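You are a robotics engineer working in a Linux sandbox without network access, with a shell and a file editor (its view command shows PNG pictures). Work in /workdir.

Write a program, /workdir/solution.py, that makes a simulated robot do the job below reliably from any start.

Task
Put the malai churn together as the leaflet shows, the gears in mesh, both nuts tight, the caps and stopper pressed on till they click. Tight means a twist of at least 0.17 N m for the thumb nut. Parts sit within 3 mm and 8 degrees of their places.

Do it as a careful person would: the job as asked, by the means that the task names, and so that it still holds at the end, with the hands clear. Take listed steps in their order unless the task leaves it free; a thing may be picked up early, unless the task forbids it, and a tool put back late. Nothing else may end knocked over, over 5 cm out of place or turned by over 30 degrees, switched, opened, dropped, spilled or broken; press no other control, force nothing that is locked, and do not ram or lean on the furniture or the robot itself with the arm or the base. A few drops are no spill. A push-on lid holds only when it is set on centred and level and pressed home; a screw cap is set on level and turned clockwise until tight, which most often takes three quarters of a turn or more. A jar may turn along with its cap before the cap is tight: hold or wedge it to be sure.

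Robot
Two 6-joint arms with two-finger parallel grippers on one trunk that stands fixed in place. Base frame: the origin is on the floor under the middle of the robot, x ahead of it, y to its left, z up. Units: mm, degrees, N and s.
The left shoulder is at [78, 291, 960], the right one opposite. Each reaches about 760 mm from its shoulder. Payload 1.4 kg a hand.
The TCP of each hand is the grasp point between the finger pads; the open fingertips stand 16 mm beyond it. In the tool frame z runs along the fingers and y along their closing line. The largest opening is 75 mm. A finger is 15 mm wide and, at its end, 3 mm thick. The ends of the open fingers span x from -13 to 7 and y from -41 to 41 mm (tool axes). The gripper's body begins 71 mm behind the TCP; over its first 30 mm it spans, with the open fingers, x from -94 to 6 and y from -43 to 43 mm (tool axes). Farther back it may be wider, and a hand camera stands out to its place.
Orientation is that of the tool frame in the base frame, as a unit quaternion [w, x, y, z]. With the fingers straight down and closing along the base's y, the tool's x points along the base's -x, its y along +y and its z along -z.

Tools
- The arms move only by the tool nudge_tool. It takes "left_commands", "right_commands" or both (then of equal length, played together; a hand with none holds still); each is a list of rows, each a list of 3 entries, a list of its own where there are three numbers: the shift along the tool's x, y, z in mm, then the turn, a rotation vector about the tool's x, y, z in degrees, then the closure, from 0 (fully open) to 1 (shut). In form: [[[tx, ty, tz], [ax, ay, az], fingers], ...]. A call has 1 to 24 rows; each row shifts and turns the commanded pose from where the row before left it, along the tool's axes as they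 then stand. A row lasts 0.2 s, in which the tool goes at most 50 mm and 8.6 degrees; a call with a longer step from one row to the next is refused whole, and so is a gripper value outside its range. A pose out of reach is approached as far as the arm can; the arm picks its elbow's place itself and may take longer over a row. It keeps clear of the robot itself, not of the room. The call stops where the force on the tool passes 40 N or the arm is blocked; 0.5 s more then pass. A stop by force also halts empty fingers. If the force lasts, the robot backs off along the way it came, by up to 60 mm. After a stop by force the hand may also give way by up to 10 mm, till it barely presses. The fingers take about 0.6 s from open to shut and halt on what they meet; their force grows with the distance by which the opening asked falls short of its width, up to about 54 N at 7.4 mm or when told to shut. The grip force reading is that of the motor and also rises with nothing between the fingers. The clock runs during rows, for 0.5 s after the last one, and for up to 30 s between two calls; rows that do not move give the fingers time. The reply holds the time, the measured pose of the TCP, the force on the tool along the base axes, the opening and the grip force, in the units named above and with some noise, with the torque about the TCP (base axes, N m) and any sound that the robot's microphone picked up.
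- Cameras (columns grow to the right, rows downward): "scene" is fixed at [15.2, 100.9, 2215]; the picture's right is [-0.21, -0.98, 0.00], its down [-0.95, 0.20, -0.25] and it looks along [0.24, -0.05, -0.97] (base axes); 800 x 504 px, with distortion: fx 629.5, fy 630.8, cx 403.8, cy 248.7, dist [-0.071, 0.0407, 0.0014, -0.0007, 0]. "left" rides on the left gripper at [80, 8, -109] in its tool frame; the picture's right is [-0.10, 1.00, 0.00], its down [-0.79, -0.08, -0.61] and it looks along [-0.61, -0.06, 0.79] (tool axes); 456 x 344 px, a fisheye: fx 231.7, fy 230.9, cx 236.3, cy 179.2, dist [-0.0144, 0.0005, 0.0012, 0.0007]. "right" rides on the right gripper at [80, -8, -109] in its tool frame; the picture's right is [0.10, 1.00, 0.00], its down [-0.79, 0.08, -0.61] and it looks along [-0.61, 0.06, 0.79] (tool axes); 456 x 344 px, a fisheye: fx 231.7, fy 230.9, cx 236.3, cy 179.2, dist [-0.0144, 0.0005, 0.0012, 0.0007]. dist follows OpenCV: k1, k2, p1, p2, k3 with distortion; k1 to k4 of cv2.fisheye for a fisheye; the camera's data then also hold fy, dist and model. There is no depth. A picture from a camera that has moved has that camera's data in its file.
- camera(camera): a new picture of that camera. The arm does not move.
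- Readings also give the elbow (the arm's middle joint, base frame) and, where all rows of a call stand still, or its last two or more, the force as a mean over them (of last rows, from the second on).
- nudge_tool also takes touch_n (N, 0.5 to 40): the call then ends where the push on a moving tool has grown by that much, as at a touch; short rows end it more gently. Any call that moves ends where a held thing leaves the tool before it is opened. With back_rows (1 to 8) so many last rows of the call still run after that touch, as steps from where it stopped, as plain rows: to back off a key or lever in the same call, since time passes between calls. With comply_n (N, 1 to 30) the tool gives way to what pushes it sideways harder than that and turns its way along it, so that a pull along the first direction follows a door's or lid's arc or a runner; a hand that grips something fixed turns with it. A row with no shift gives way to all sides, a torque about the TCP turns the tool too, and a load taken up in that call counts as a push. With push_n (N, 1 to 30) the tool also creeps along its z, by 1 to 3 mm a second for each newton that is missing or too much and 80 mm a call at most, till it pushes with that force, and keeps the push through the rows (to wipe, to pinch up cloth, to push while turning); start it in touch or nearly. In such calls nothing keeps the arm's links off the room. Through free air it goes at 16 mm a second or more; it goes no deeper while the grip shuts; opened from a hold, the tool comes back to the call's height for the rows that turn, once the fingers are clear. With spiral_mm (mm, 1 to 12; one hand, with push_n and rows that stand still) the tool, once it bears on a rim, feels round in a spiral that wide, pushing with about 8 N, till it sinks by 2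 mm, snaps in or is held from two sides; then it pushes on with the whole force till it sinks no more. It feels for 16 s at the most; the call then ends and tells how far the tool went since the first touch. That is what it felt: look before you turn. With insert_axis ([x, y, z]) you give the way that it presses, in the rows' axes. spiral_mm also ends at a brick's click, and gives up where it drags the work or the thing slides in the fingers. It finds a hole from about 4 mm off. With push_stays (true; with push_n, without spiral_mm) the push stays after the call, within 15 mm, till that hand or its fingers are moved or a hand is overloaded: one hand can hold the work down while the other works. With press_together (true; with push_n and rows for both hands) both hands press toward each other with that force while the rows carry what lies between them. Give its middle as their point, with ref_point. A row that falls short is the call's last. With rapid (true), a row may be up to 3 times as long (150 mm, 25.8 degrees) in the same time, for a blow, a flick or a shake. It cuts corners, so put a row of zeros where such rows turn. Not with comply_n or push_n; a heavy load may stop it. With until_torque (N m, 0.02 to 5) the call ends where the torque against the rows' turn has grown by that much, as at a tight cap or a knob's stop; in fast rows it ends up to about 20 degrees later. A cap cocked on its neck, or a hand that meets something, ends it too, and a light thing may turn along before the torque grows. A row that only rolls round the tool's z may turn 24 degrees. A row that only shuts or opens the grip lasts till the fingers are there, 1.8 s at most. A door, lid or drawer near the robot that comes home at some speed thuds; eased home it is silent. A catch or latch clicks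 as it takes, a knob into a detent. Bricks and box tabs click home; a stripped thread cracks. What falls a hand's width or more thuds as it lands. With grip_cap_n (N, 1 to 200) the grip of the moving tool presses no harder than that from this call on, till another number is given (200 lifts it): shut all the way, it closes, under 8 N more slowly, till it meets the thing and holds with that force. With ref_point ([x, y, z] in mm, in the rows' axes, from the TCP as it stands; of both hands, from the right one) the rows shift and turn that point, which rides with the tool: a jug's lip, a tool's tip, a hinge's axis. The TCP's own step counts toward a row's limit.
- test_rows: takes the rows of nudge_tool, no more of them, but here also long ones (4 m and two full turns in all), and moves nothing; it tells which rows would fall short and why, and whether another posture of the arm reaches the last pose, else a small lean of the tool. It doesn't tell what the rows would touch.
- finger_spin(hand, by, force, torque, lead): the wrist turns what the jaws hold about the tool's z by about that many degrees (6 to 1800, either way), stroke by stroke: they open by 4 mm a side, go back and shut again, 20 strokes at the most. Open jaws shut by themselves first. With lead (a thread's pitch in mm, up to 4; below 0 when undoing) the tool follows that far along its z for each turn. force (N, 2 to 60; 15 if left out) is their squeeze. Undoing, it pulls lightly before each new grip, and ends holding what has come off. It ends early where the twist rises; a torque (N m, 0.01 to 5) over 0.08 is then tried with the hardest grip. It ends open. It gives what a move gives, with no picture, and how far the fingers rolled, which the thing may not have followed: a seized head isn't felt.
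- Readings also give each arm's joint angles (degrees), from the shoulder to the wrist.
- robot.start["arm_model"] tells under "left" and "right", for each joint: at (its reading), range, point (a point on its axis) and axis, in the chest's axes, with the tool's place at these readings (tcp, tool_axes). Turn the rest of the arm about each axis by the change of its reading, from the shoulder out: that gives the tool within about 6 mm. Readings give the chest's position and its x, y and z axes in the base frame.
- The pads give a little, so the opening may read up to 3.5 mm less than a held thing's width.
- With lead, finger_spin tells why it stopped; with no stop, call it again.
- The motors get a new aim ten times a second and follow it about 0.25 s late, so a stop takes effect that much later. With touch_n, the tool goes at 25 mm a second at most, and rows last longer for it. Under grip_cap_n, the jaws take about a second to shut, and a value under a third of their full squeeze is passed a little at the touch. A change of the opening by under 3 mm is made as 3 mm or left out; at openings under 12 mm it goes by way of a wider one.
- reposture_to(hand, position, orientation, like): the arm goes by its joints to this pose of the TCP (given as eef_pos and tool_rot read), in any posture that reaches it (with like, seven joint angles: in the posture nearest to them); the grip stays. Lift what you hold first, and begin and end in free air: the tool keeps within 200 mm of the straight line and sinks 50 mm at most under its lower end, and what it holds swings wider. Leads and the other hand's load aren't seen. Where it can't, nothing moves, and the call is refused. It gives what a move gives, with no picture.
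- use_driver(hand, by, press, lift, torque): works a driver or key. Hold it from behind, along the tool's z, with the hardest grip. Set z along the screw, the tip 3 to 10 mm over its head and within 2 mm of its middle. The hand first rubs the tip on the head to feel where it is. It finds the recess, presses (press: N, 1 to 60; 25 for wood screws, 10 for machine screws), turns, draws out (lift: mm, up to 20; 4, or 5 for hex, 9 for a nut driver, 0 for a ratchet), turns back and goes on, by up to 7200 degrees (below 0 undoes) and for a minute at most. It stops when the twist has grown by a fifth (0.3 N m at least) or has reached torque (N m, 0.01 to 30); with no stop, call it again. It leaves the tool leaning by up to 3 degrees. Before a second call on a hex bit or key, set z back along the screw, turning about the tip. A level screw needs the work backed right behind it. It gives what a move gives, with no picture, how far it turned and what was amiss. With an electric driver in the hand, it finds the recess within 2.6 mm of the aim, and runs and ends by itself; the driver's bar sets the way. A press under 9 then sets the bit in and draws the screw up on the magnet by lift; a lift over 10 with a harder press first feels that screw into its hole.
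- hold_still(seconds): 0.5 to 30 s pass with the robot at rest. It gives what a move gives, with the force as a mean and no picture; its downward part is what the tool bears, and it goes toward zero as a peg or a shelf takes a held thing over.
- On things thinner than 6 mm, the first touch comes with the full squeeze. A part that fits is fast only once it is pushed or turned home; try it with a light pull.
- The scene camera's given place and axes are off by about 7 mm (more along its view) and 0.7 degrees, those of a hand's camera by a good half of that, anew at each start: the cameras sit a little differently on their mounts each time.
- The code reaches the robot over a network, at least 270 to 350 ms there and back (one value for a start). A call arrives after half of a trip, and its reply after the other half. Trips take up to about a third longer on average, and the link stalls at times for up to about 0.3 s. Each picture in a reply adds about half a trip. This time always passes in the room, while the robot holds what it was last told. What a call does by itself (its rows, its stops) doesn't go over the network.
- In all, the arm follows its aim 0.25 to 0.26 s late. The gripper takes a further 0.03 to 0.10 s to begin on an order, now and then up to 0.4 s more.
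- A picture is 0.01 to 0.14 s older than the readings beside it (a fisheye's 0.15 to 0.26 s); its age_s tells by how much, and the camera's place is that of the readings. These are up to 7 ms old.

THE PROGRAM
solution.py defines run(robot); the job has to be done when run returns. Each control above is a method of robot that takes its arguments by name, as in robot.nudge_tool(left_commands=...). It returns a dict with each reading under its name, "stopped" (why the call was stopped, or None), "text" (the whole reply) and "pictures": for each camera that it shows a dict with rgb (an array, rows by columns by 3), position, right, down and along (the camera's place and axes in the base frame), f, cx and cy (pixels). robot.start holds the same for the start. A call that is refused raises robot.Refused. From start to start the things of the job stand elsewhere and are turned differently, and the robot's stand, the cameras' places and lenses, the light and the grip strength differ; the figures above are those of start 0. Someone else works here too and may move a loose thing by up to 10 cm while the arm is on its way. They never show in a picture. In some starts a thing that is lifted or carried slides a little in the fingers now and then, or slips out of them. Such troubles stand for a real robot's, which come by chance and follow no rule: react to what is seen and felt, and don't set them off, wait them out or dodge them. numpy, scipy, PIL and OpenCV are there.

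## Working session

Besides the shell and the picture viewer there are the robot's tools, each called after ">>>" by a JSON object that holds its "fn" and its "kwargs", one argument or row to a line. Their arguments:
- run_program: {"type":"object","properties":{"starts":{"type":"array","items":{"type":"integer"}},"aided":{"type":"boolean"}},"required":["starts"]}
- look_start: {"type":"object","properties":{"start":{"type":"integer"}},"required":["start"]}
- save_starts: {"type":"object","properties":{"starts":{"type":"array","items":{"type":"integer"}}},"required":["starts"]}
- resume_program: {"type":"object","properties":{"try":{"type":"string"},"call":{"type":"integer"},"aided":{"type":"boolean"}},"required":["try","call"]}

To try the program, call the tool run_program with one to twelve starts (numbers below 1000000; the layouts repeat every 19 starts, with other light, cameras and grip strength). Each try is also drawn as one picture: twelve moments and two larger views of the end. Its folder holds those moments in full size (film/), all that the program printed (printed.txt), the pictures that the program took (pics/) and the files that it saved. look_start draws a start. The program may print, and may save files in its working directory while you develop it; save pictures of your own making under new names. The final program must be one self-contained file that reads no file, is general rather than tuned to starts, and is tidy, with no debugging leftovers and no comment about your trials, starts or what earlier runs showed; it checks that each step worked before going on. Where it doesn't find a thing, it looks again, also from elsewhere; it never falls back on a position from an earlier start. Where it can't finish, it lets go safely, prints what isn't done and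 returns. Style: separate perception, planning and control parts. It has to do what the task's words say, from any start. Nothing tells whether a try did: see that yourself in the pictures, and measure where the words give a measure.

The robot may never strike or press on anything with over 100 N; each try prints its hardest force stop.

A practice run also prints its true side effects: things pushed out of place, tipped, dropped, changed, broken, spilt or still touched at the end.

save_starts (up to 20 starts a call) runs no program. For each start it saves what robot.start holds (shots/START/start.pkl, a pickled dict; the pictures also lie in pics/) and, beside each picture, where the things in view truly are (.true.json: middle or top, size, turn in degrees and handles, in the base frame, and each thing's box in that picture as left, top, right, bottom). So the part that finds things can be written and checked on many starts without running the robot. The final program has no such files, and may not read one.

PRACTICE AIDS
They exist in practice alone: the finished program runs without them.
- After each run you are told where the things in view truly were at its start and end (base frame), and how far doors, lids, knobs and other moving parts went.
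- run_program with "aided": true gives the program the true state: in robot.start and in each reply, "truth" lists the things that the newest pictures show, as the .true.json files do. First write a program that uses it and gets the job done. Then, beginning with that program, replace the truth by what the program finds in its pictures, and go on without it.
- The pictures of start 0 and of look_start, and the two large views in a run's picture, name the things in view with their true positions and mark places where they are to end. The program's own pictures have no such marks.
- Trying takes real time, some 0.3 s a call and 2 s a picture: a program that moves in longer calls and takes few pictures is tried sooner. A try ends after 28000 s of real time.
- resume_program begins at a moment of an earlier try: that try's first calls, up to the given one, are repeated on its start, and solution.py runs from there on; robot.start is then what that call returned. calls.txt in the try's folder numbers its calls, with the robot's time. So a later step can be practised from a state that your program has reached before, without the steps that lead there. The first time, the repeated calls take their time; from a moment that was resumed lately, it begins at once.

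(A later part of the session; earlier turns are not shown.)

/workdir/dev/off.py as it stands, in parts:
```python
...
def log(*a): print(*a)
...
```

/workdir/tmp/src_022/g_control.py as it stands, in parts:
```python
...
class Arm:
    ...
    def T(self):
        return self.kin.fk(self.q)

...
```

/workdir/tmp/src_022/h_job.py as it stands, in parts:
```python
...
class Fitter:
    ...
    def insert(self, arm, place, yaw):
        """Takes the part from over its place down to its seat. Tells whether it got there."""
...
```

```bash
cd /workdir; cat src/f_planning.py
```

```text
# ======================================================================================================
# Planning: free ways and places to look from
# ======================================================================================================

ROOMY = 30.0  # clearances are not told apart beyond this
CRUISE = TABLE + 55  # no loose part reaches higher, wherever it may have got to


def gap_between(a, b):
    return (cdist(a[:, :3], b[:, :3]) - a[:, 3:] - b[:, 3]).min()


class World:
    """Everything that is known to stand on the table or in the robot's way."""

    def __init__(self):
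        self.fixtures, self.boards, self.parts = [Body("slab", SLAB, pose())], [], []
        self.front = self.wall = -math.inf

    @property
    def bodies(self):
        return self.fixtures + self.boards + self.parts

    def named(self, name):
        return [part for part in self.parts if part.name == name]

    def swapped(self, part, other):
        """A copy of this world with another body instead of a part."""
        world = copy.copy(self)
        world.parts = [other if body is part else body for body in self.parts]
        return world

    def near(self, body):
        """The other bodies that may hide some of this one."""
        return [b for b in self.boards + self.parts if b is not body and b.distance(body.middle[None])[0] < body.solid.radius + 30]

    def on_table(self, xy, margin=0.0):
        """Whether these places are on the table, and not behind the leaflet's foot or far from both boards."""
        P = np.concatenate([xy, np.full(xy.shape[:-1] + (1,), TABLE + 5)], -1).reshape(-1, 3)
        near = self.board_distance(P) < 260
        clear = np.min([body.distance(P) for body in self.fixtures], axis=0) > margin
        return (near & clear & (P[:, 0] > self.front + margin) & (P[:, 1] > self.wall + margin)).reshape(xy.shape[:-1])

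    def board_distance(self, P):
        return np.min([board.distance(P.reshape(-1, 3)) for board in self.boards], axis=0).reshape(P.shape[:-1])

    def ground(self, P):
        """The height of the table or the board under each point."""
        on = [np.all(np.abs(apply(inv(board.T), P)[:, :2]) < BOARD.high[:2] - 1, axis=1) for board in self.boards]
        return np.where(np.any(on, axis=0), BOARD_TOP, TABLE)

    def set_down(self, body):
        P = apply(body.T, body.solid.points)
        body.T = shifted(body.T, EZ * (self.ground(P) - P[:, 2]).max())

    def bears(self, body):
        """Whether the ground is right under the body's middle, and not only under its rim."""
        return apply(body.T, body.solid.points)[:, 2].min() < self.ground(body.middle[None])[0] + 1

    def ledges(self, point, reach):
        """The outward directions of the boards' edges that are within reach of a point."""
        for board in self.boards:
            local = apply(inv(board.T), point)
            beyond = np.abs(local[:2]) - BOARD.high[:2]
            for k in (0, 1):
                if abs(beyond[k]) < reach and beyond[1 - k] < reach:
                    yield board.T[:3, k] * np.sign(local[k])

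    def ledge_distance(self, P):
        beyond = [(np.abs(apply(inv(board.T), P)[:, :2]) - BOARD.high[:2] + 1).max(1) for board in self.boards]
        return np.abs(beyond).min(0)

    def room(self, P, part):
        """How far each point is from all that stands on the table, the part and the boards apart."""
        return np.min([body.distance(P) for body in self.fixtures + self.parts if body is not part], axis=0)

    def clearance(self, balls, ignore=(), floor=TABLE):
        gap = min(ROOMY, (balls[:, 2] - balls[:, 3]).min() - floor, (balls[:, 1] - balls[:, 3]).min() - self.wall - 10)
        for body in self.bodies:
            if body not in ignore:
                near = np.linalg.norm(balls[:, :3] - body.middle, axis=1) - balls[:, 3] < body.solid.radius + gap
                if near.any():
                    gap = min(gap, (body.distance(balls[near, :3]) - balls[near, 3]).min())
        return gap


class Planner:
    """Plans for one arm, with the other arm at its resting place."""

    def __init__(self, world, arm, width=None, ignore=()):
        self.world, self.arm, self.kin = world, arm, arm.kin
        self.hand = hand_balls(arm.width if width is None else width)
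        self.hand[self.hand[:, 2] < -30, 3] += 3.0
        self.ignore, self.cargo = list(ignore), np.zeros((0, 4))
        if arm.held:
            points = arm.held.body.solid.points
            points = apply(arm.held.T, points[::len(points) // 120 + 1])
            self.cargo = np.c_[points, np.zeros(len(points))]
            self.ignore.append(arm.held.body)
        other = arm.rig.other(arm)
        strangers = other.balls(other.home)
        self.strangers = strangers[(strangers[:, 3] > 6) | (np.arange(len(strangers)) % 4 == 0)]

    def clearance(self, q, laden=True, floor=TABLE):
        T = self.kin.fk(q)
        hand = np.vstack([carried(T, self.hand)] + [carried(T, self.cargo)] * laden)
        upper, fore = self.kin.link_balls(q)
        balls = np.vstack([hand, fore])
        return min(self.world.clearance(balls, self.ignore, floor), gap_between(balls, self.strangers) - 8.0,
                   gap_between(hand, upper) + 8.0)

    def rate(self, T, away=None, graze=0.0):
        """How well the tool can stand at T and come there from T shifted by away; None if it can't.

        The hand may come nearer to things than usual by graze."""
        away = -30 * T[:3, 2] if away is None else away
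        q = self.kin.ik(T)
        if q is None or self.clearance(q, False) < -1.2 - graze:
            return None
        high, near = (self.kin.ik(shifted(T, d)) for d in (away, 5 * unit(away)))
        if high is None or near is None:
            return None
        room = min(self.clearance(near, False), self.clearance(high, False))
        slack = min(np.minimum(p - self.kin.limits[:, 0], self.kin.limits[:, 1] - p).min() for p in (q, high))
        return None if room < 1.0 - graze else min(room, 6.0) + min(slack, 20) / 5 - abs(q[5]) / 40 - max(0, 45 - q[2]) / 10

    def straight(self, A, B, step=15.0):
        """Postures along a straight line of the tool, or None."""
        x = difference(B, A)
        count = math.ceil(max(np.linalg.norm(x[:3]) / step, np.linalg.norm(x[3:]) / 5, 1))
        leg = [self.kin.ik(nudged(A, x * k / count), 0.0) for k in range(1, count + 1)]
        return None if any(q is None for q in leg) else leg

    def sweep(self, a, b):
        """Postures between two postures."""
        count = math.ceil(max(np.abs(b - a)[:3].max() / 2.5, np.abs(b - a).max() / 7, 1))
        return [a + (b - a) * k / count for k in range(1, count + 1)]

    def raised(self, q, height):
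        """A leg from the posture up to a height; it draws the hand in or out where that is out of reach."""
        T = self.kin.fk(q)
        if height < T[2, 3] + 5:
            return []
        inward = unit((self.kin.foot - T[:3, 3]) * [1, 1, 0])
        for pull in (0, 8, 20, -20, 45, -45, 80, -80, 130):
            leg = self.straight(T, shifted(T, inward * pull + EZ * (height - T[2, 3])))
            if leg:
                return leg
        return None

    def route(self, start, goal, margin=15.0, cruise=CRUISE):
        """Legs that bring the arm from posture to posture by the lowest free way, or None."""
        ends = [min(margin, self.clearance(q)) - 2.0 for q in (start, goal)]
        free = lambda leg, gap, floor=TABLE: all(self.clearance(q, floor=floor) >= gap for q in leg[::-1])
        low = min(self.kin.fk(q)[2, 3] for q in (start, goal))
        for height in low + np.array([0, 25, 50, 80, 110, 140, 180, 230, 290]):
            up, down = self.raised(start, height), self.raised(goal, height)
            if up is None or down is None:
                continue
            across = self.sweep((up or [start])[-1], (down or [goal])[-1])
            short = np.abs(across[-1] - start).max() < 8
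            if (free(across, min(ends)) if short else free(across, margin - 2.0, cruise - margin)) \
                    and free(up, ends[0]) and free(down, ends[1]):
                return [leg for leg in (up, across, down[-2::-1] + [goal] if down else []) if leg]
        return None

    def detour(self, start, goal):
        """Legs from posture to posture by way of the arm's resting place, or None."""
        halves = self.route(start, self.arm.home, 8.0), self.route(self.arm.home, goal, 8.0)
        return None if None in halves else halves[0] + halves[1]

    def stroke(self, point):
        """The longest run of postures in which the tool turns clockwise round the plumb line through a point."""
        outward, runs = heading(point - self.kin.foot), [[]]
        for slant in (0, 10, 18):
            turns = [rot(EZ * (outward + yaw)) @ rot(-EY * slant) @ DOWN for yaw in range(100, -101, -10)]
            postures = [self.kin.ik(pose(point + EZ * slant / 12 - R @ PAD, R), 6.0) for R in turns]
            groups = itertools.groupby(postures, lambda q: q is not None and self.clearance(q, False) > 1)
            runs += [list(run) for free, run in groups if free]
            if max(map(len, runs)) > 10:
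                break
        return max(runs, key=len)

    def viewpoint(self, target, size, bearing):
        """A posture from which the camera sees all within size of the target, looking about along the bearing."""
        outward = heading(target - self.kin.foot)
        tall = [body for body in self.world.parts if body.distance(target[None])[0] > 12]
        for distance in (115 + size) * np.array([1, 1.15, 1.35, 1.65, 2.1]):
            above = min(26.0, 40 - math.degrees(size / distance))
            for slope, swerve in ((36, 0), (36, 20), (36, -20), (48, 0), (22, 0), (48, 30), (48, -30), (8, 0)):
                eye = target + rot(EZ * (bearing + swerve)) @ rot(-EY * slope) @ EZ * distance
                if any(body.solid.hides(apply(inv(body.T), target[None]), apply(inv(body.T), eye))[0] for body in tall):
                    continue
                for rise, turn in itertools.product((above, above - 10), (0, 0.4)):
                    yaw = bearing + swerve + turn * wrap(outward - bearing - swerve)
                    R = rot(EZ * yaw) @ rot(-EY * (slope + rise - 37)) @ DOWN
                    q = self.kin.ik(pose(eye - R @ self.arm.mount[:3, 3], R))
                    if q is not None and self.clearance(q, floor=CRUISE - 18) >= 18:
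                        return q
        return None


# ======================================================================================================
# Planning: grips, and places to put things down
# ======================================================================================================

def side_grips(part):
    """The grips from any side that suit how the part lies, each with how far the tool leans for it."""
    R, foot = part.T[:3, :3], apply(part.T, part.solid.points)[:, 2].min()
    for grip in itertools.chain(*(from_any_side(*pinch) for pinch in PINCHES[part.name])):
        closing, along = R[2] @ grip.T[:3, 1:3]
        if abs(closing) < (0.36 if part.name == "paddle" else 0.27) and along < -0.55:
            balls = carried(grip.T, hand_balls(grip.width + 2))
            if lowest(part.T, balls) > foot - 1.2 and (part.solid.distance(balls[:, :3]) - balls[:, 3]).min() > -1:
                yield grip, math.degrees(math.acos(min(-along, 1)))


def lowest(T, balls):
    return (apply(T, balls[:, :3])[:, 2] - balls[:, 3]).min()


def placings(world, arm, part, churn, place):
    """For each grip with which the arm can reach the part's place: (how well, the grip, the part's yaw there)."""
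    grips = UPRIGHT_GRIPS[part.name]
    planner, rated = Planner(world, arm, grips[0].width + 8, [part]), {}
    seats = {yaw: churn.seat(place, yaw, place.drop) for yaw in churn.yaws(place)}
    away = churn.hover(place, 0)[:3, 3] - churn.seat(place, 0, place.drop)[:3, 3]
    for grip, (yaw, seat) in itertools.product(grips, seats.items()):
        key = tuple(np.round((seat @ grip.T)[:3].ravel(), 2))
        if key not in rated:
            rated[key] = planner.rate(seat @ grip.T, away)
        if rated[key] is not None:
            yield rated[key] - grip.cost, grip, yaw


def plan_mount(world, arm, part, churn, place):
    """The best grip and yaw with which the arm can take the part straight to its place, or None."""
    if tilt(part.T) > 4:
        return None
    planner = Planner(world, arm, UPRIGHT_GRIPS[part.name][0].width + 12, [part])
    pick = functools.lru_cache(None)(lambda grip: planner.rate(part.T @ grip.T))
    return strongest((pick(grip) + rating, grip, yaw) for rating, grip, yaw in placings(world, arm, part, churn, place)
                     if pick(grip) is not None)


def transfers(world, arm, part, options, count, graze=0.0):
    """The first workable ones of some options, each (cost, grip, poses for the part), as (score, grip, pose)."""
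    planners = functools.lru_cache(lambda width: Planner(world, arm, width + 12, [part]))
    picks = functools.lru_cache(None)(lambda grip: planners(grip.width).rate(part.T @ grip.T, graze=graze))
    found = []
    for cost, grip, poses in sorted(options, key=lambda option: option[0]):
        if picks(grip) is not None:
            rated = [(planners(grip.width).rate(T @ grip.T), T) for T in poses]
            workable = [(picks(grip) + rating - cost, grip, T) for rating, T in rated if rating is not None]
            found, count = found + workable, count - bool(workable)
            if count == 0:
                break
    return sorted(found, key=lambda option: -option[0])


def free_spots(world, arms, part):
    """A few places apart from each other where the part can be put down within the arms' easy reach, the best first."""
    xy, radius = Plan((150, -600), (600, 650), 15.0).xy.reshape(-1, 2), part.solid.radius
    P = np.c_[xy, np.zeros(len(xy))][world.on_table(xy, radius + 35)]
    P[:, 2] = world.ground(P)
    room, ledge = world.room(P + 8 * EZ, part) - radius, world.ledge_distance(P) - min(radius, 60)
    stretch = np.max([np.abs(level_distance(P, arm.kin.foot) - 350) for arm in arms], axis=0)
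    score = np.minimum(room, 50) + np.minimum(ledge, 30) + 2 * (P[:, 2] - TABLE) - stretch / 4 - (stretch / 40) ** 3
    score[(room < 5) | (ledge < 3)] = -np.inf
    for _ in range(3):
        if np.isfinite(score).any():
            spot = P[np.argmax(score)]
            yield spot
            score[level_distance(P, spot) < 60] = -np.inf


def ways_down(part, grips, spot, tilts):
    """Options for putting the part down at a spot, tilted by one of the tilts so that the tool leans the less."""
    kind = KINDS[part.name]
    for grip, pick_lean in grips:
        flip = rot(EX * 180) if kind.two_faced and grip.T[2, 2] > 0 else np.eye(3)
        along = flip @ grip.T[:3, 2]
        axis = unit(np.cross(along, -EZ)) if abs(along[2]) < 0.999 else flip @ grip.T[:3, 1]
        for angle in tilts:
            R = rot(axis * angle) @ flip
            T = pose(-R @ kind.centre * [1, 1, 0] - EZ * (part.solid.points @ R[2]).min(), R)
            put_lean = lean(T @ grip.T)
            if put_lean < 64 and lowest(T @ grip.T, hand_balls(grip.width + 4)) > -1:
                cost = grip.cost + (pick_lean / 30) ** 2 + (put_lean / 30) ** 2 + abs(wrap(angle, 90)) / 8
                yield cost, grip, (upright(spot, yaw) @ T for yaw, T in zip(range(0, 360, 20), itertools.repeat(T)))


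def plan_restage(world, arm, part, taker, graze=0.0, directly=False):
    """Grips, and poses in which to put the part down, so that it stands ready for the taker or is a step nearer to that."""
    kind, grips, spots = KINDS[part.name], list(side_grips(part)), list(free_spots(world, [arm, taker], part))
    for spot in spots[:1 if directly else None]:
        options = ways_down(part, grips, spot, range(0, kind.rights + 1, 5))
        found = transfers(world, arm, part, options, 1 if directly else 6, graze)
        if found:
            return found
    for spot in spots if kind.sides and not directly else ():
        for option in transfers(world, arm, part, ways_down(part, grips, spot, (80, 90, 100)), 4, graze)[:12]:
            T = option[2]
            lying = part.at(pose(T[:3, 3], swing(T[:3, 2], unit(T[:3, 2] * [1, 1, 0])) @ T[:3, :3]))
            if plan_restage(world.swapped(part, lying), taker, lying, taker, directly=True):
                return [option]
    return []


def awkwardness(T, arms):
    """By how much the places on a pot at T are too far from the arms, or too near."""
    middles = [level_distance(T[:3, 3], arm.kin.foot) for arm in arms]
    studs = apply(T, [[STUD, 0, 0], [-STUD, 0, 0]])
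    reaches = level_distance(studs, arms[1].kin.foot)
    return max(*middles, reaches.max() - 15, 400) - 400 + 290 - min(*middles, reaches.min() + 30, studs[:, 0].min() + 35, 290)


def plan_pot(world, arms, pot):
    """An arm, a grip and a pose that bring the pot within easy reach of both arms, or None if that gains little."""
    xy = Plan((220, -150), (460, 151), 10.0).xy.reshape(-1, 2)
    P = np.c_[xy, np.full(len(xy), TABLE)][world.on_table(xy, 75)]
    P = P[(world.ground(P) == TABLE) & (world.ledge_distance(P) > 70)]
    goals = [(awkwardness(T, arms) + 2 * max(0, 115 - room) + level_distance(p, pot.T[:3, 3]) / 20 + abs(turn) / 8, T)
             for p, room in zip(P, world.room(P + 15 * EZ, pot)) if room > 75
             for turn in (0, 25, -25, 50, -50, 75, -75) for T in [upright(p, heading(pot.T[:3, 0]) + turn)]]
    goals = sorted((goal for goal in goals if goal[0] < awkwardness(pot.T, arms) - 35), key=lambda goal: goal[0])[:80:4]
    options = [(cost / 5 + (pick_lean / 15) ** 2, grip, [T]) for grip, pick_lean in side_grips(pot) for cost, T in goals]
    plans = [(score, arm, grip, T) for arm in arms for score, grip, T in transfers(world, arm, pot, options, 12)[:1]]
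    return strongest(plans)
```

```bash
cd /workdir; cat src/d_perception.py
```

```text
# ======================================================================================================
# Perception: pictures, and fitting solids to their edges
# ======================================================================================================

LINEAR = np.round((np.arange(256) / 255) ** 2.2 * 65535).astype(np.uint16)
VIEW_SLOP = np.diag(np.array([0.4, 0.4, 0.4, 0.1, 0.1, 0.1]) ** 2)  # how far a camera may be from its modelled pose


def camera_pose(picture):
    axes = np.array([picture["right"], picture["down"], picture["along"]]).T
    return pose(picture["position"], Rotation.from_matrix(axes).as_matrix())


def sample(image, uv):
    flat = uv.reshape(len(uv), -1, 2).astype(np.float32)
    values = cv2.remap(image, flat, None, cv2.INTER_LINEAR, borderMode=cv2.BORDER_REPLICATE)
    return values.reshape(uv.shape[:-1] + image.shape[2:]).astype(np.float32)


def fill_hull(mask, uv, value):
    cv2.fillConvexPoly(mask, cv2.convexHull(np.round(uv * 16).astype(np.int32)), value, shift=4)


def tints(light):
    """Maps of the colours that matter, from a picture in linear light in which the bare table is 1."""
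    r, g, b = cv2.split(cv2.pow(light.astype(np.float32) / 5, 1 / 2.2))
    grey = (r + g + b) / 3
    small = cv2.resize(np.uint8(np.clip(200 * grey, 0, 255)), None, fx=0.25, fy=0.25, interpolation=cv2.INTER_AREA)
    bright = np.log((grey + 0.03) / (cv2.resize(cv2.medianBlur(small, 25), grey.shape[::-1]) / np.float32(200) + 0.03))
    u, v = (r - g) / (3 * grey + 0.12), (b - g) / (3 * grey + 0.12)
    red, blue = ramp(u + 1.5 * v, 0.06, 0.14) * ramp(u, 0.08, 0.14), ramp(v, 0.06, 0.12)
    orange, yellow = ramp(u + 0.55 * v, 0.08, 0.12) * (1 - red), ramp(-v - 1.1 * u, 0, 0.05) * ramp(-v, 0.09, 0.15)
    dull = ramp(u, 0.075, 0.05) * ramp(np.abs(v), 0.07, 0.045)
    soft_u, soft_v = (cv2.GaussianBlur(c, (0, 0), 1.0) for c in (u, v))
    return {"red": red, "blue": blue, "orange": orange, "yellow": yellow, "teal": ramp(-u, 0.05, 0.11) * (1 - blue),
            "black": ramp(bright, -0.4, -0.7) * (1 - np.maximum.reduce([red, blue, orange, yellow])),
            "white": ramp(bright, 0.1, 0.3) * dull * ramp(u, 0.005, 0.015), "paper": ramp(grey, 0.5, 0.65) * ramp(u, 0.01, 0.02) * dull,
            "grey": ramp(soft_u + soft_v, 0.008, 0.02) * dull * ramp(bright, -0.9, -0.6), "table": ramp(np.abs(soft_u), 0.024, 0.012)}


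@functools.lru_cache(maxsize=48)
def tint_of(view, colour):
    return np.uint8(255 * tints(view.light / view.arm.white)[colour])


def softened(view):
    return cv2.GaussianBlur(255 * cv2.pow(view.light / np.float32(65535), 1 / 2.2), (0, 0), 0.8)


def woodness(view):
    r, g, b = cv2.split(softened(view))
    return ramp((r - b) / (r + g + b + 30), 0.05, 0.15)


def steepness(view):
    grey = np.log(softened(view).mean(2) + 30)
    return np.tanh(cv2.magnitude(cv2.Sobel(grey, -1, 1, 0), cv2.Sobel(grey, -1, 0, 1)))


@functools.lru_cache(maxsize=5)
def ridges(view):
    """For eight directions, how clearly each pixel lies on or next to an edge that runs across that direction."""
    level = 258 * cv2.pow(view.light / np.float32(65535) + 0.01, 0.45)
    gx, gy = (cv2.Sobel(level, -1, *order, scale=1 / 8) for order in ((1, 0), (0, 1)))
    xx, xy, yy = ((a * b).sum(2) for a, b in ((gx, gx), (gx, gy), (gy, gy)))
    whole = xx + yy + 1e-3
    crest = ramp(whole / cv2.dilate(whole, np.ones((3, 3))), 0.4, 0.85) * whole / (whole + 5 ** 2) * view.valid
    across = [(xx * c * c + 2 * xy * c * s + yy * s * s) / whole for c, s in circle(1, n=16)[:8].tolist()]
    return np.array([np.uint8(255 * cv2.GaussianBlur(crest * ramp(share, 0.7, 0.92), (0, 0), 1.1)) for share in across])


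class View:
    """A picture of a hand camera, with the state of its arm at the time."""

    def __init__(self, picture, arm, strangers):
        self.light = cv2.GaussianBlur(LINEAR[picture["rgb"]], (0, 0), 0.6)
        self.focal, self.centre = np.array([picture["f"], picture["fy"]]), np.array([picture["cx"], picture["cy"]])
        self.lens = np.concatenate([np.asarray(picture["dist"], float)[::-1], [1.0]])
        self.arm, self.q, self.width, self.strangers = arm, arm.q.copy(), arm.width, strangers
        self.held, self.torques = arm.held, arm.kin.gravity(self.q)
        self.locate()
        self.mask_robot()

    def locate(self):
        self.T = self.arm.kin.fk(self.q, load=self.torques) @ self.arm.mount

    @property
    def tool(self):
        return self.T @ inv(self.arm.mount)

    def mask_robot(self):
        """Leaves valid what is neither the lens's rim, nor the own hand, nor the other arm."""
        valid = np.zeros(self.light.shape[:2], np.uint8)
        cv2.circle(valid, tuple(np.rint(self.centre).astype(int).tolist()), 230, 1, -1)
        seen = lambda P: self.pixels(apply(inv(self.arm.mount), P))
        for side in (1, -1):
            rings = [seen([[x, side * (self.width / 2 + y), z] for x in (far, near) for y in (inner, outer)])
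                     for z, far, near, inner, outer in FINGER]
            for a, b in zip(rings, rings[1:]):
                fill_hull(valid, np.vstack([a, b]), 0)
        fill_hull(valid, seen([[x, y, z] for x in (-90, 8) for y in np.linspace(-75, 75, 7) for z in (-64, -130)]), 0)
        X = apply(inv(self.T), self.strangers[:, :3])
        for x, r in zip(X, self.strangers[:, 3] * self.focal[0] / np.linalg.norm(X, axis=1)):
            if x[2] > 0:
                cv2.circle(valid, tuple(np.rint(self.pixels(x)).astype(int).tolist()), int(1.15 * r) + 3, 0, -1)
        self.valid = cv2.erode(valid, np.ones((3, 3), np.uint8), borderValue=0, borderType=cv2.BORDER_CONSTANT)

    def tint(self, colour):
        """How much each pixel looks like the colour (0 to 1)."""
        return tint_of(self, colour) / np.float32(255)

    def pixels(self, X):
        r = np.maximum(np.hypot(X[..., 0], X[..., 1]), 1e-9)
        t = np.arctan2(r, X[..., 2])
        return X[..., :2] * (t * np.polyval(self.lens, t * t) / r)[..., None] * self.focal + self.centre

    def project(self, P):
        return self.pixels(apply(inv(self.T), P))

    def rays(self, uv):
        e = (np.asarray(uv, float) - self.centre) / self.focal
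        t = bent = np.maximum(np.linalg.norm(e, axis=-1, keepdims=True), 1e-9)
        for _ in range(3):
            t = bent / np.polyval(self.lens, t * t)
        return np.concatenate([e / bent * np.sin(t), np.cos(t)], -1) @ self.T[:3, :3].T

    def on_level(self, uv, z):
        d = self.rays(uv)
        return self.T[:3, 3] + d * (z - self.T[2, 3]) / np.minimum(d[..., 2:], -1e-3)

    def shows(self, uv):
        ij = np.rint(uv).astype(int)
        return self.valid[ij[..., 1].clip(0, len(self.valid) - 1), ij[..., 0].clip(0, self.valid.shape[1] - 1)] > 0


class Edges:
    """Points on a model's edges, as a camera at pose T sees them."""

    def __init__(self, view, T, points, tangents, outward, lengths):
        self.view, self.points = view, points
        X = apply(inv(T), points)
        self.uv = view.pixels(X)
        flow = (view.pixels(X[:, None] + 0.01 * T[:3, :3]) - self.uv[:, None]) / 0.01
        self.flow, along = flow, np.einsum("nij,ni->nj", flow, tangents)
        normals = unit(along)[:, ::-1] * [1, -1]
        gain = np.einsum("nij,nj->ni", flow, normals)
        sign = np.where((gain * outward).sum(1) < 0, -1.0, 1.0)[:, None]
        self.normals, self.gain = normals * sign, gain * sign
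        self.shares = np.minimum(np.linalg.norm(along, axis=1) * lengths / 2.5, 1.0)

    def seek(self, reach, tint=None, masked=True):
        """Finds the picture's edge beside each point. A tint (0 to 1) tells which pixels look like the model."""
        steps = np.arange(-reach - 1, reach + 1.01, 0.5)
        grid = self.uv[:, None] + steps[:, None] * self.normals[:, None]
        beside = self.normals[:, None, ::-1] * [1, -1]
        profile = sum(sample(self.view.light if tint is None else tint, grid + k * beside) for k in (-1, 0, 1)) / 3
        if tint is None:
            level = profile.mean((1, 2))[:, None] / 65535 + 0.01
            slope = np.linalg.norm(profile[:, 2:] - profile[:, :-2], axis=2) / 565 / level ** 0.55
        else:
            slope = np.maximum(profile[:, :-2] - profile[:, 2:], 0) * 150
        peak = (slope[:, 1:-1] >= slope[:, :-2]) & (slope[:, 1:-1] > slope[:, 2:])
        if masked:
            peak &= self.view.shows(grid[:, 2:-2])
        steps, height = steps[2:-2], slope[:, 1:-1]
        k = np.argmax(peak * height / (height + 15) * np.exp(-0.5 * (steps / (0.6 * reach)) ** 2), axis=1)
        i = np.arange(len(k))
        a, b, c = slope[i, k], slope[i, k + 1], slope[i, k + 2]
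        self.strengths = peak[i, k] * b * b / (b * b + 10 ** 2)
        self.offsets = peak[i, k] * (steps[k] + 0.25 * (a - c) / np.minimum(a - 2 * b + c, -1e-6))
        scale = reach / 4
        self.weights = self.shares * self.strengths / (1 + (self.offsets / scale) ** 2) / max(scale, 0.5) ** 2
        return self

    def match(self, shifts):
        """For each shift of the model, how much of the edges' length comes to lie on edges of the picture."""
        view, step = self.view, len(self.uv) // 150 + 1
        ways = np.rint(np.arctan2(self.normals[::step, 1], self.normals[::step, 0]) * 8 / np.pi).astype(int) % 8
        uv = (self.uv[::step, None] + 0.5 + shifts @ self.flow[::step]).astype(int).clip(0, np.array(view.valid.shape[::-1]) - 1)
        return step * self.shares[::step] @ ridges(view)[ways[:, None], uv[..., 1], uv[..., 0]] / 255

    def equations(self, origin):
        """Normal equations for shifting the model and turning it about the origin."""
        A = np.c_[self.gain, np.radians(np.cross(self.points - origin, self.gain))]
        return (A.T * self.weights) @ A, (A.T * self.weights) @ self.offsets

    def support(self, within=0.7):
        """How much of the edges' length the picture bears out, and their whole length."""
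        return np.array([self.shares @ (self.strengths * np.exp(-0.5 * (self.offsets / within) ** 2)), self.shares.sum()])


def edges_of(body, view, others=(), outline_only=False):
    """The edges of a body that a view shows, or None."""
    solid, eye, R = body.solid, view.T[:3, 3], body.T[:3, :3]
    i, occluding = solid.visible(apply(inv(body.T), eye))
    i = i[occluding] if outline_only else i
    i = i[view.shows(view.project(apply(body.T, solid.points[i])))]
    for other in others:
        into = inv(other.T)
        P, seen_from = apply(into @ body.T, solid.points[i]), apply(into, eye)
        i = i[~other.solid.hides(P + 1.8 * unit(seen_from - P), seen_from)]
    if len(i) < 4:
        return None
    return Edges(view, view.T, apply(body.T, solid.points[i]), solid.tangents[i] @ R.T, solid.outward[i] @ R.T,
                 solid.lengths[i])


def support(body, views, others=(), reach=2):
    """The share of a body's edges that the views bear out."""
    seen = [edges_of(body, view, others) for view in views]
    borne, whole = sum((edges.seek(reach).support(0.35 * reach) for edges in seen if edges), np.array([0.0, 3.0]))
    return borne / whole


def lattice(reach, heights=(0,)):
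    """Level shifts by up to reach, at each of the heights."""
    steps = np.linspace(-reach, reach, 2 * min(round(reach), 9) + 1)
    return np.array(list(itertools.product(steps, steps, heights)))


def slide(body, views, others, shifts, costs=0.0):
    """Moves a body by that one of the shifts with which its edges match best, less its cost. Returns how well they do."""
    seen = [edges for edges in (edges_of(body, view, others) for view in views) if edges]
    scores = sum((edges.match(shifts) for edges in seen), np.zeros(len(shifts))) / sum((e.shares.sum() for e in seen), 10.0)
    scores = scores - costs
    body.T = shifted(body.T, shifts[np.argmax(scores)])
    return scores.max()


def loosened(H, b, slop):
    """Normal equations of a view, given that its camera's pose has the covariance slop."""
    M = np.linalg.inv(np.eye(6) + H @ slop)
    return M @ H, M @ b


def information(spread, R=None, lever=(0, 0, 0)):
    """The weight of a guess of a pose that is off by spread: shifts, then turns, along the axes of R.

    The turns are about the point at lever from the pose's origin."""
    A = np.eye(6)
    A[:3, 3:] = np.radians(np.cross(np.eye(3), lever)).T
    A = np.kron(np.eye(2), np.eye(3) if R is None else R.T) @ A / np.asarray(spread, float)[:, None]
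    return A.T @ A


def fit(body, views, weight, others=(), reaches=(4, 3, 2, 2), guess=None, riders=(), slop=VIEW_SLOP):
    """Moves a body onto its edges in the views, held to the guess by weight. Returns the share borne out.

    Others may hide the body. Riders move with it, and their edges count too."""
    guess, group = body.T if guess is None else guess, [body, *riders]
    for reach in reaches:
        H, b, tally = weight.copy(), -weight @ difference(body.T, guess), np.array([0.0, 3.0])
        for view in views:
            Hv, bv = np.zeros((6, 6)), np.zeros(6)
            cargo = [view.held.body_at(view.tool)] if view.held and view.held.body is not body else []
            for member in group:
                edges = edges_of(member, view, [o for o in others if o is not member] + cargo)
                if edges is not None:
                    Hm, bm = edges.seek(reach).equations(body.T[:3, 3])
                    Hv, bv, tally = Hv + Hm, bv + bm, tally + edges.support()
            Hv, bv = loosened(Hv, bv, slop)
            H, b = H + Hv, b + bv
        move(group, nudged(body.T, np.linalg.solve(H, b)) @ inv(body.T))
    return tally[0] / tally[1]


# ======================================================================================================
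# Perception: where the cameras sit and where the arms truly are
# ======================================================================================================

def finger_outline(width):
    """The fingers' outline as the hand's own camera sees it: points, tangents, outward directions, lengths."""
    z, far, near, inner, outer = FINGER[:8].T
    corners = np.vstack([np.c_[far, inner, z][6::-1], [[near[0], inner[0], z[0]]], np.c_[near, outer, z]])
    sides = np.diff(corners, axis=0)
    count = np.ceil(np.linalg.norm(sides, axis=1) / 1.2).astype(int)
    points = np.vstack([c + s * (np.arange(n)[:, None] + 0.5) / n for c, s, n in zip(corners, sides, count)])
    points = points + [0, width / 2, 0]
    tangents = np.repeat(unit(sides), count, axis=0)
    outward = np.cross(tangents, points - [80, 0, -109])
    both = lambda v: np.vstack([v, v * [1, -1, 1]])
    return both(points), both(tangents), both(outward), np.full(2 * len(points), 1.2)


def find_mount(views, given):
    """The camera's pose on its hand, from pictures of the fingers at several openings, and the share borne out."""
    weight, mount = information([3.3, 2.3, 4.3, 0.25, 0.2, 0.15]), given
    darks = [np.clip((0.09 - v.light.max(2) / np.float32(65535)) / 0.06, 0, 1) for v in views]
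    for reach in (28, 22, 16, 12, 8, 5, 3, 3, 2, 2, 2):
        H, b, tally = weight.copy(), -weight @ difference(mount, given), np.zeros(2)
        for view, dark in zip(views, darks):
            edges = Edges(view, mount, *finger_outline(view.width)).seek(reach, dark if reach > 3 else None, False)
            Hv, bv = edges.equations(mount[:3, 3])
            H, b, tally = H + Hv, b - bv, tally + edges.support()
        mount = nudged(mount, np.linalg.solve(H, b))
    return mount, tally[0] / tally[1]


def calibrate(arms, views, landmarks, others, reaches):
    """Adjusts the arms' errors and the landmarks' places on the table till all views agree."""
    n, level = len(Kinematics.USUAL_ERRORS), [0, 1, 5]
    first = {arm: k * n for k, arm in enumerate(arms)}
    base = n * len(arms)
    weight = block_diag(*[arm.kin.weight for arm in arms], np.eye(3 * len(landmarks)) / 50 ** 2)
    slopes = {view: -view.arm.kin.slopes(view.q, np.eye(4)) for view in views}
    woods = {view: woodness(view) for view in views} if reaches[0] > 5 else {}
    for reach in reaches:
        H, tally = weight.copy(), np.array([0.0, 1.0])
        b = -weight[:, :base] @ np.concatenate([arm.kin.errors - Kinematics.USUAL_ERRORS for arm in arms])
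        for view, (k, mark) in itertools.product(views, enumerate(landmarks)):
            edges = edges_of(mark, view, [o for o in others if o is not mark], bool(woods) and reach > 3)
            if edges is None:
                continue
            origin = view.tool[:3, 3]
            edges.seek(reach, woods.get(view) if reach > 3 else None)
            Hv, bv = loosened(*edges.equations(origin), VIEW_SLOP * max(1.0, reach / 3) ** 2)
            J = np.zeros((6, len(weight)))
            J[:, first[view.arm]:first[view.arm] + n] = slopes[view]
            J[level, base + 3 * k + np.arange(3)] = 1
            J[:3, base + 3 * k + 2] = np.radians(np.cross(EZ, origin - mark.T[:3, 3]))
            H, b, tally = H + J.T @ Hv @ J, b + J.T @ bv, tally + edges.support()
        x = np.linalg.solve(H, b)
        for arm in arms:
            arm.kin.errors = arm.kin.errors + x[first[arm]:first[arm] + n]
        for mark, (dx, dy, turn) in zip(landmarks, x[base:].reshape(-1, 3)):
            mark.T = nudged(mark.T, np.array([dx, dy, 0, 0, 0, turn]))
        for view in views:
            view.locate()
    return tally[0] / tally[1]
```

```bash
cd /workdir; ls dev runs; cat dev/sum.py
```

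```text
dev:
a2.py
a4.py
a5.py
a6.py
ba0.py
ba1.py
base0.py
c1.py
ck.py
common.py
ctl0.py
edge.py
fin.py
h1.py
h2.py
h3.py
h4.py
harness.py
kin.py
m1.py
m2.py
mkw.py
none.py
off.py
p1.py
p2.py
p3.py
p4.py
p5.py
p6.py
p7.py
p8.py
p9.py
r1.py
r2.py
r3.py
s1.py
shapes.py
sum.py
t1.py
t2.py
t3.py
t4.py
t5.py
t6.py
util.py
v1.py
v2.py

runs:
002_start12
003_start4
004_start12
004_start16
004_start23
004_start4
005_start15
005_start23
005_start4
006_start12
006_start4
007_start12
007_start4
008_start12
008_start4
009_start4
010_start4
011_start0
011_start1
012_start0
012_start1
012_start3
012_start4
013_start10
013_start11
013_start2
013_start5
013_start6
013_start7
013_start8
013_start9
014_start13
014_start4
015_start13
015_start4
016_start4
017_start4
018_start0
018_start7
019_start7
020_start7
021_start7
022_start0
022_start1
022_start2
022_start5
import sys,glob,re
for pat in sys.argv[1:]:
  for d in sorted(glob.glob('/workdir/runs/'+pat+'*')):
    L=open(d+'/log.txt').read().split('\n'); print('#####',d.split('/')[-1],L[-2][:14])
    step=''
    for l in L:
        t=l.partition('] ')[2]
        if t.startswith('====='): step=t[6:].split(' ck')[0]; continue
        show=any(k in t for k in ('TROUBLE','RESTAGE','SLID','UNSEEN','FOUND','PUSHED','Error','wiggled','SCREWED','REFUSED')) or '!!' in t and 'snap' not in t
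        m=re.match(r'PLACED .* high (\S+) borne (\S+)',t)
        if m and (abs(float(m[1]))>3 or float(m[2])<0.25): show=True
        m=re.match(r'examine .*\] (\d\.\d\d) ',t)
        if m:
            e=re.search(r'err \[(.*?)\]',t)
            if float(m[1])<0.42 or not e or max(abs(float(x)) for x in e[1].split())>4: show=True
        if show: print(l.split(' ')[0][1:],step+':',re.sub(r'\s+',' ',t).replace('.0,',',').replace('.0]',']')[:150])
```

```bash
cd /workdir; cat dev/off.py | head -90; cat > dev/tm.py <<'E'
import sys,pickle,collections
sys.path.insert(0,'/workdir/dev')
import numpy as np
for r in sys.argv[1:]:
    L=pickle.load(open(f'/workdir/runs/{r}/log.pkl','rb'))
    calls=L['calls']; by={s['call']:s['by'] for s in L['sends']}
    for l in L['looks']: by[l['call']-1]='look:'+l['by']
    t=0;last='';T=collections.Counter();N=collections.Counter();R=collections.Counter()
    for i,(n,kw,k) in enumerate(calls):
        last=by.get(i,last if n=='nudge_tool' else n)
        c=k.get('clock',t); T[last]+=c-t; t=c; N[last]+=1; R[last]+=len(kw.get('left_commands',kw.get('right_commands',[])))
    print(r,len(calls),t,len(L['looks']))
    for a,b in T.most_common(): print('   %-22s %5.0f s %4d calls %5d rows'%(a,b,N[a],R[a]))
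E
python3 dev/tm.py 022_start2; ls -la --time-style=full-iso runs/022_start*/log.* runs/022_start*/ck_*.pkl | awk '{print $7,$9}' | sort | sed -n '1p;$p'; tail -1 runs/022_start*/log.txt | cut -c1-80
```

```text
"""offline loader: exec src, give fake arms and views from a logged run"""
import glob, pickle, sys, os, time, json
def log(*a): print(*a)
def truth(p): return ''
def ck(j): return ''
for f in sorted(glob.glob('/workdir/src/*.py')): exec(compile(open(f).read(), f, 'exec'))
exec(open('/workdir/dev/ck.py').read())
np.set_printoptions(precision=2, suppress=True, linewidth=190)
class FakeRobot:
    def __init__(s, start): s.start = start
def load_run(path):
    path = glob.glob(f'/workdir/runs/{path}*')[0] if not os.path.isdir(path) else path
    L = pickle.load(open(path + '/log.pkl', 'rb')); L['path'] = path
    files = sorted((f for f in glob.glob(path + '/pics/*.png') if not f.split('/')[-1].startswith('000')), key=lambda f: int(f.split('/')[-1].split('_')[0]))
    for lk, f in zip(L['looks'][::-1], files[::-1]): lk['file'] = f; assert lk['hand'] in f
    L['rig'] = Rig(FakeRobot(L['start']))
    return L
def view_of(L, lk, keep=False):
    arm = L['rig'].arms[HANDS.index(lk['hand'])]
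    pic = dict(L['calls'][lk['call'] - 1][2]['pictures'][lk['hand']])
    pic['rgb'] = cv2.imread(lk['file'])[..., ::-1].copy()
    arm.q, arm.width = lk['q'], lk['width']
    arm.mount = lk['mount']
    if not keep and len(lk['errors']) == 17: arm.kin.errors = lk['errors']
    v = View(pic, arm, lk['strangers']); v.tag, v.call, v.rgb = lk['tag'], lk['call'], pic['rgb']
    return v
def sheet(ims, cols, name, scale=1):
    h = max(i.shape[0] for i in ims); w = max(i.shape[1] for i in ims)
    rows = -(-len(ims) // cols); S = np.zeros((rows * h, cols * w, 3), np.uint8)
    for k, i in enumerate(ims): S[k // cols * h:k // cols * h + i.shape[0], k % cols * w:k % cols * w + i.shape[1]] = i
    if scale != 1: S = cv2.resize(S, None, fx=scale, fy=scale, interpolation=cv2.INTER_AREA if scale < 1 else cv2.INTER_CUBIC)
    cv2.imwrite('/workdir/tmp/' + name + '.png', S[..., ::-1])
def zoom(v, centre, half, size=300, bodies=(), others=(), text=None, gain=1.0, extra=()):
    """crop round a 3d point; half in mm"""
    c = v.project(np.array(centre, float)); hp = half * v.focal[0] / np.linalg.norm(centre - v.T[:3, 3]); k = size / 2 / hp
    M = np.array([[k, 0, size / 2 - k * c[0]], [0, k, size / 2 - k * c[1]]])
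    im = cv2.warpAffine(v.rgb, M, (size, size), flags=cv2.INTER_CUBIC)
    if gain != 1: im = (255 * (im / 255.) ** (1 / gain)).astype(np.uint8)
    for b in bodies:
        e = edges_of(b, v, [o for o in others if o is not b])
        if e is not None:
            for p in e.uv * k + M[:, 2]: cv2.circle(im, tuple(np.rint(p * 16).astype(int).tolist()), 10, (0, 255, 0), -1, cv2.LINE_AA, 4)
    for P, col in extra:
        for p in v.project(np.atleast_2d(P)) * k + M[:, 2]: cv2.circle(im, tuple(np.rint(p * 16).astype(int).tolist()), 14, col, -1, cv2.LINE_AA, 4)
    if text: cv2.putText(im, text, (3, 13), cv2.FONT_HERSHEY_SIMPLEX, .42, (255, 0, 255), 1, cv2.LINE_AA)
    return im
def truth_of(L):
    T={}
    for r in [L['start']]+[c[2] for c in L['calls']]:
        seen={}
        for t in r.get('truth') or []: seen.setdefault(t['name'],[]).append(t)
        for k,v in seen.items(): T.setdefault(k,v)
    return T
def overlay(v, bodies, k=2):
    im = cv2.resize(v.rgb, None, fx=k, fy=k, interpolation=cv2.INTER_CUBIC)
    for b in bodies:
        e = edges_of(b, v, [o for o in bodies if o is not b])
        if e is not None:
            for p in (e.uv + .5) * k - .5: cv2.circle(im, tuple(np.rint(p * 16).astype(int).tolist()), 12, (255, 0, 255), -1, cv2.LINE_AA, 4)
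    return im
def dataset(pattern='01[23]_*', recal=False):
    out=[]
    for path in sorted(glob.glob('/workdir/runs/'+pattern)):
        L=load_run(path); arms=L['rig'].arms
        al=[view_of(L,lk) for lk in L['looks'] if lk['tag']!='mount']; vs=[v for v in al if v.tag=='survey']
        if recal or not os.path.exists(path+'/cal.pkl'):
            boards=[find_board([v for v in vs if v.arm is arm],side)[1] for arm,side in zip(arms,(1,-1))]
            for views,rs in ((vs,(25,18,12,8,5,3,3,2,2)),(al,(5,3,3,2,2,2))):
                for v in al: v.locate()
                calibrate(arms,views,boards,boards,rs)
            pickle.dump(dict(errors=[a.kin.errors for a in arms],boards=[b.T for b in boards]),open(path+'/cal.pkl','wb'))
        c=pickle.load(open(path+'/cal.pkl','rb'))
        for a,e in zip(arms,c['errors']): a.kin.errors=e.copy()
        for v in al: v.locate()
        L['views']=al; L['boards']=[Body('board',BOARD,t) for t in c['boards']]; L['n']=int(path.split('start')[-1])
        L['parts']=[t for t in L['start']['truth'] if 'board' not in t['name'] and 'leaf' not in t['name']]
        out.append(L)
    return out
def near_views(L, c, dmax=215):
    c=np.array(c,float); vs=[v for v in L['views'] if np.linalg.norm(v.T[:3,3]-c)<dmax and v.shows(v.project(c+np.array([[0,0,0],[12,0,0],[-12,0,0],[0,12,0],[0,-12,0]]))).all()]
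    return sorted(vs,key=lambda v:np.linalg.norm(v.T[:3,3]-c))
AB = {'churn pot':'pot','churn spindle':'spindle','churn paddle':'paddle','paddle spacer':'spacer','churn lid':'lid','brass bush':'bush','small gear':'gear','thrust ring':'ring','crank gear':'crank','axle cap':'axle cap','spindle cap':'spindle cap','filler stopper':'stopper','thumb nut':'nut'}
def load_world(n):
    d=pickle.load(open(f'/workdir/tmp/w{n}.pkl','rb')); W=World(); W.front,W.wall=d['front'],d['wall']
    W.fixtures.append(Body('leaflet',LEAFLET,d['leaf'])); W.boards=[Body('board',BOARD,T) for T in d['boards']]
    for name,T,flat in d['parts']: b=Body(name,SOLIDS[name],T); b.flat=flat; W.parts.append(b)
    rig=Rig(FakeRobot(d['start']))
    for a,e,m in zip(rig.arms,d['errors'],d['mounts']): a.kin.errors=e; a.mount=m; a.q=a.home; a.width=40
    return W,rig.arms
def why(pl,T,away=None):
022_start2 2475 4598.7 656
   follow                  3142 s  831 calls 10518 rows
   trim                     685 s  524 calls  1048 rows
   dip                      174 s   85 calls   457 rows
   relax                    146 s  131 calls   131 rows
   shut                     135 s   72 calls    72 rows
   open_to                  128 s   95 calls    95 rows
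   wiggle                    82 s   20 calls   300 rows
   wring                     63 s   39 calls   156 rows
   press                     38 s   18 calls   117 rows
   reposture_to               4 s    4 calls     0 rows
   look:get_bearings          0 s    6 calls     0 rows
   look:survey                0 s  256 calls     0 rows
   look:look_at               0 s  111 calls     0 rows
   look:pick                  0 s   31 calls     0 rows
   look:watch                 0 s  165 calls     0 rows
   look:put_down              0 s   15 calls     0 rows
   look:bring_pot             0 s    1 calls     0 rows
   look:mount                 0 s   28 calls     0 rows
   look:enter                 0 s   10 calls     0 rows
   look:screw                 0 s    5 calls     0 rows
   look:take_nut              0 s   28 calls     0 rows
03:40:19.966594986 runs/022_start5/ck_139.pkl
05:05:46.258753485 runs/022_start2/log.pkltail: option used in invalid context -- 1
```

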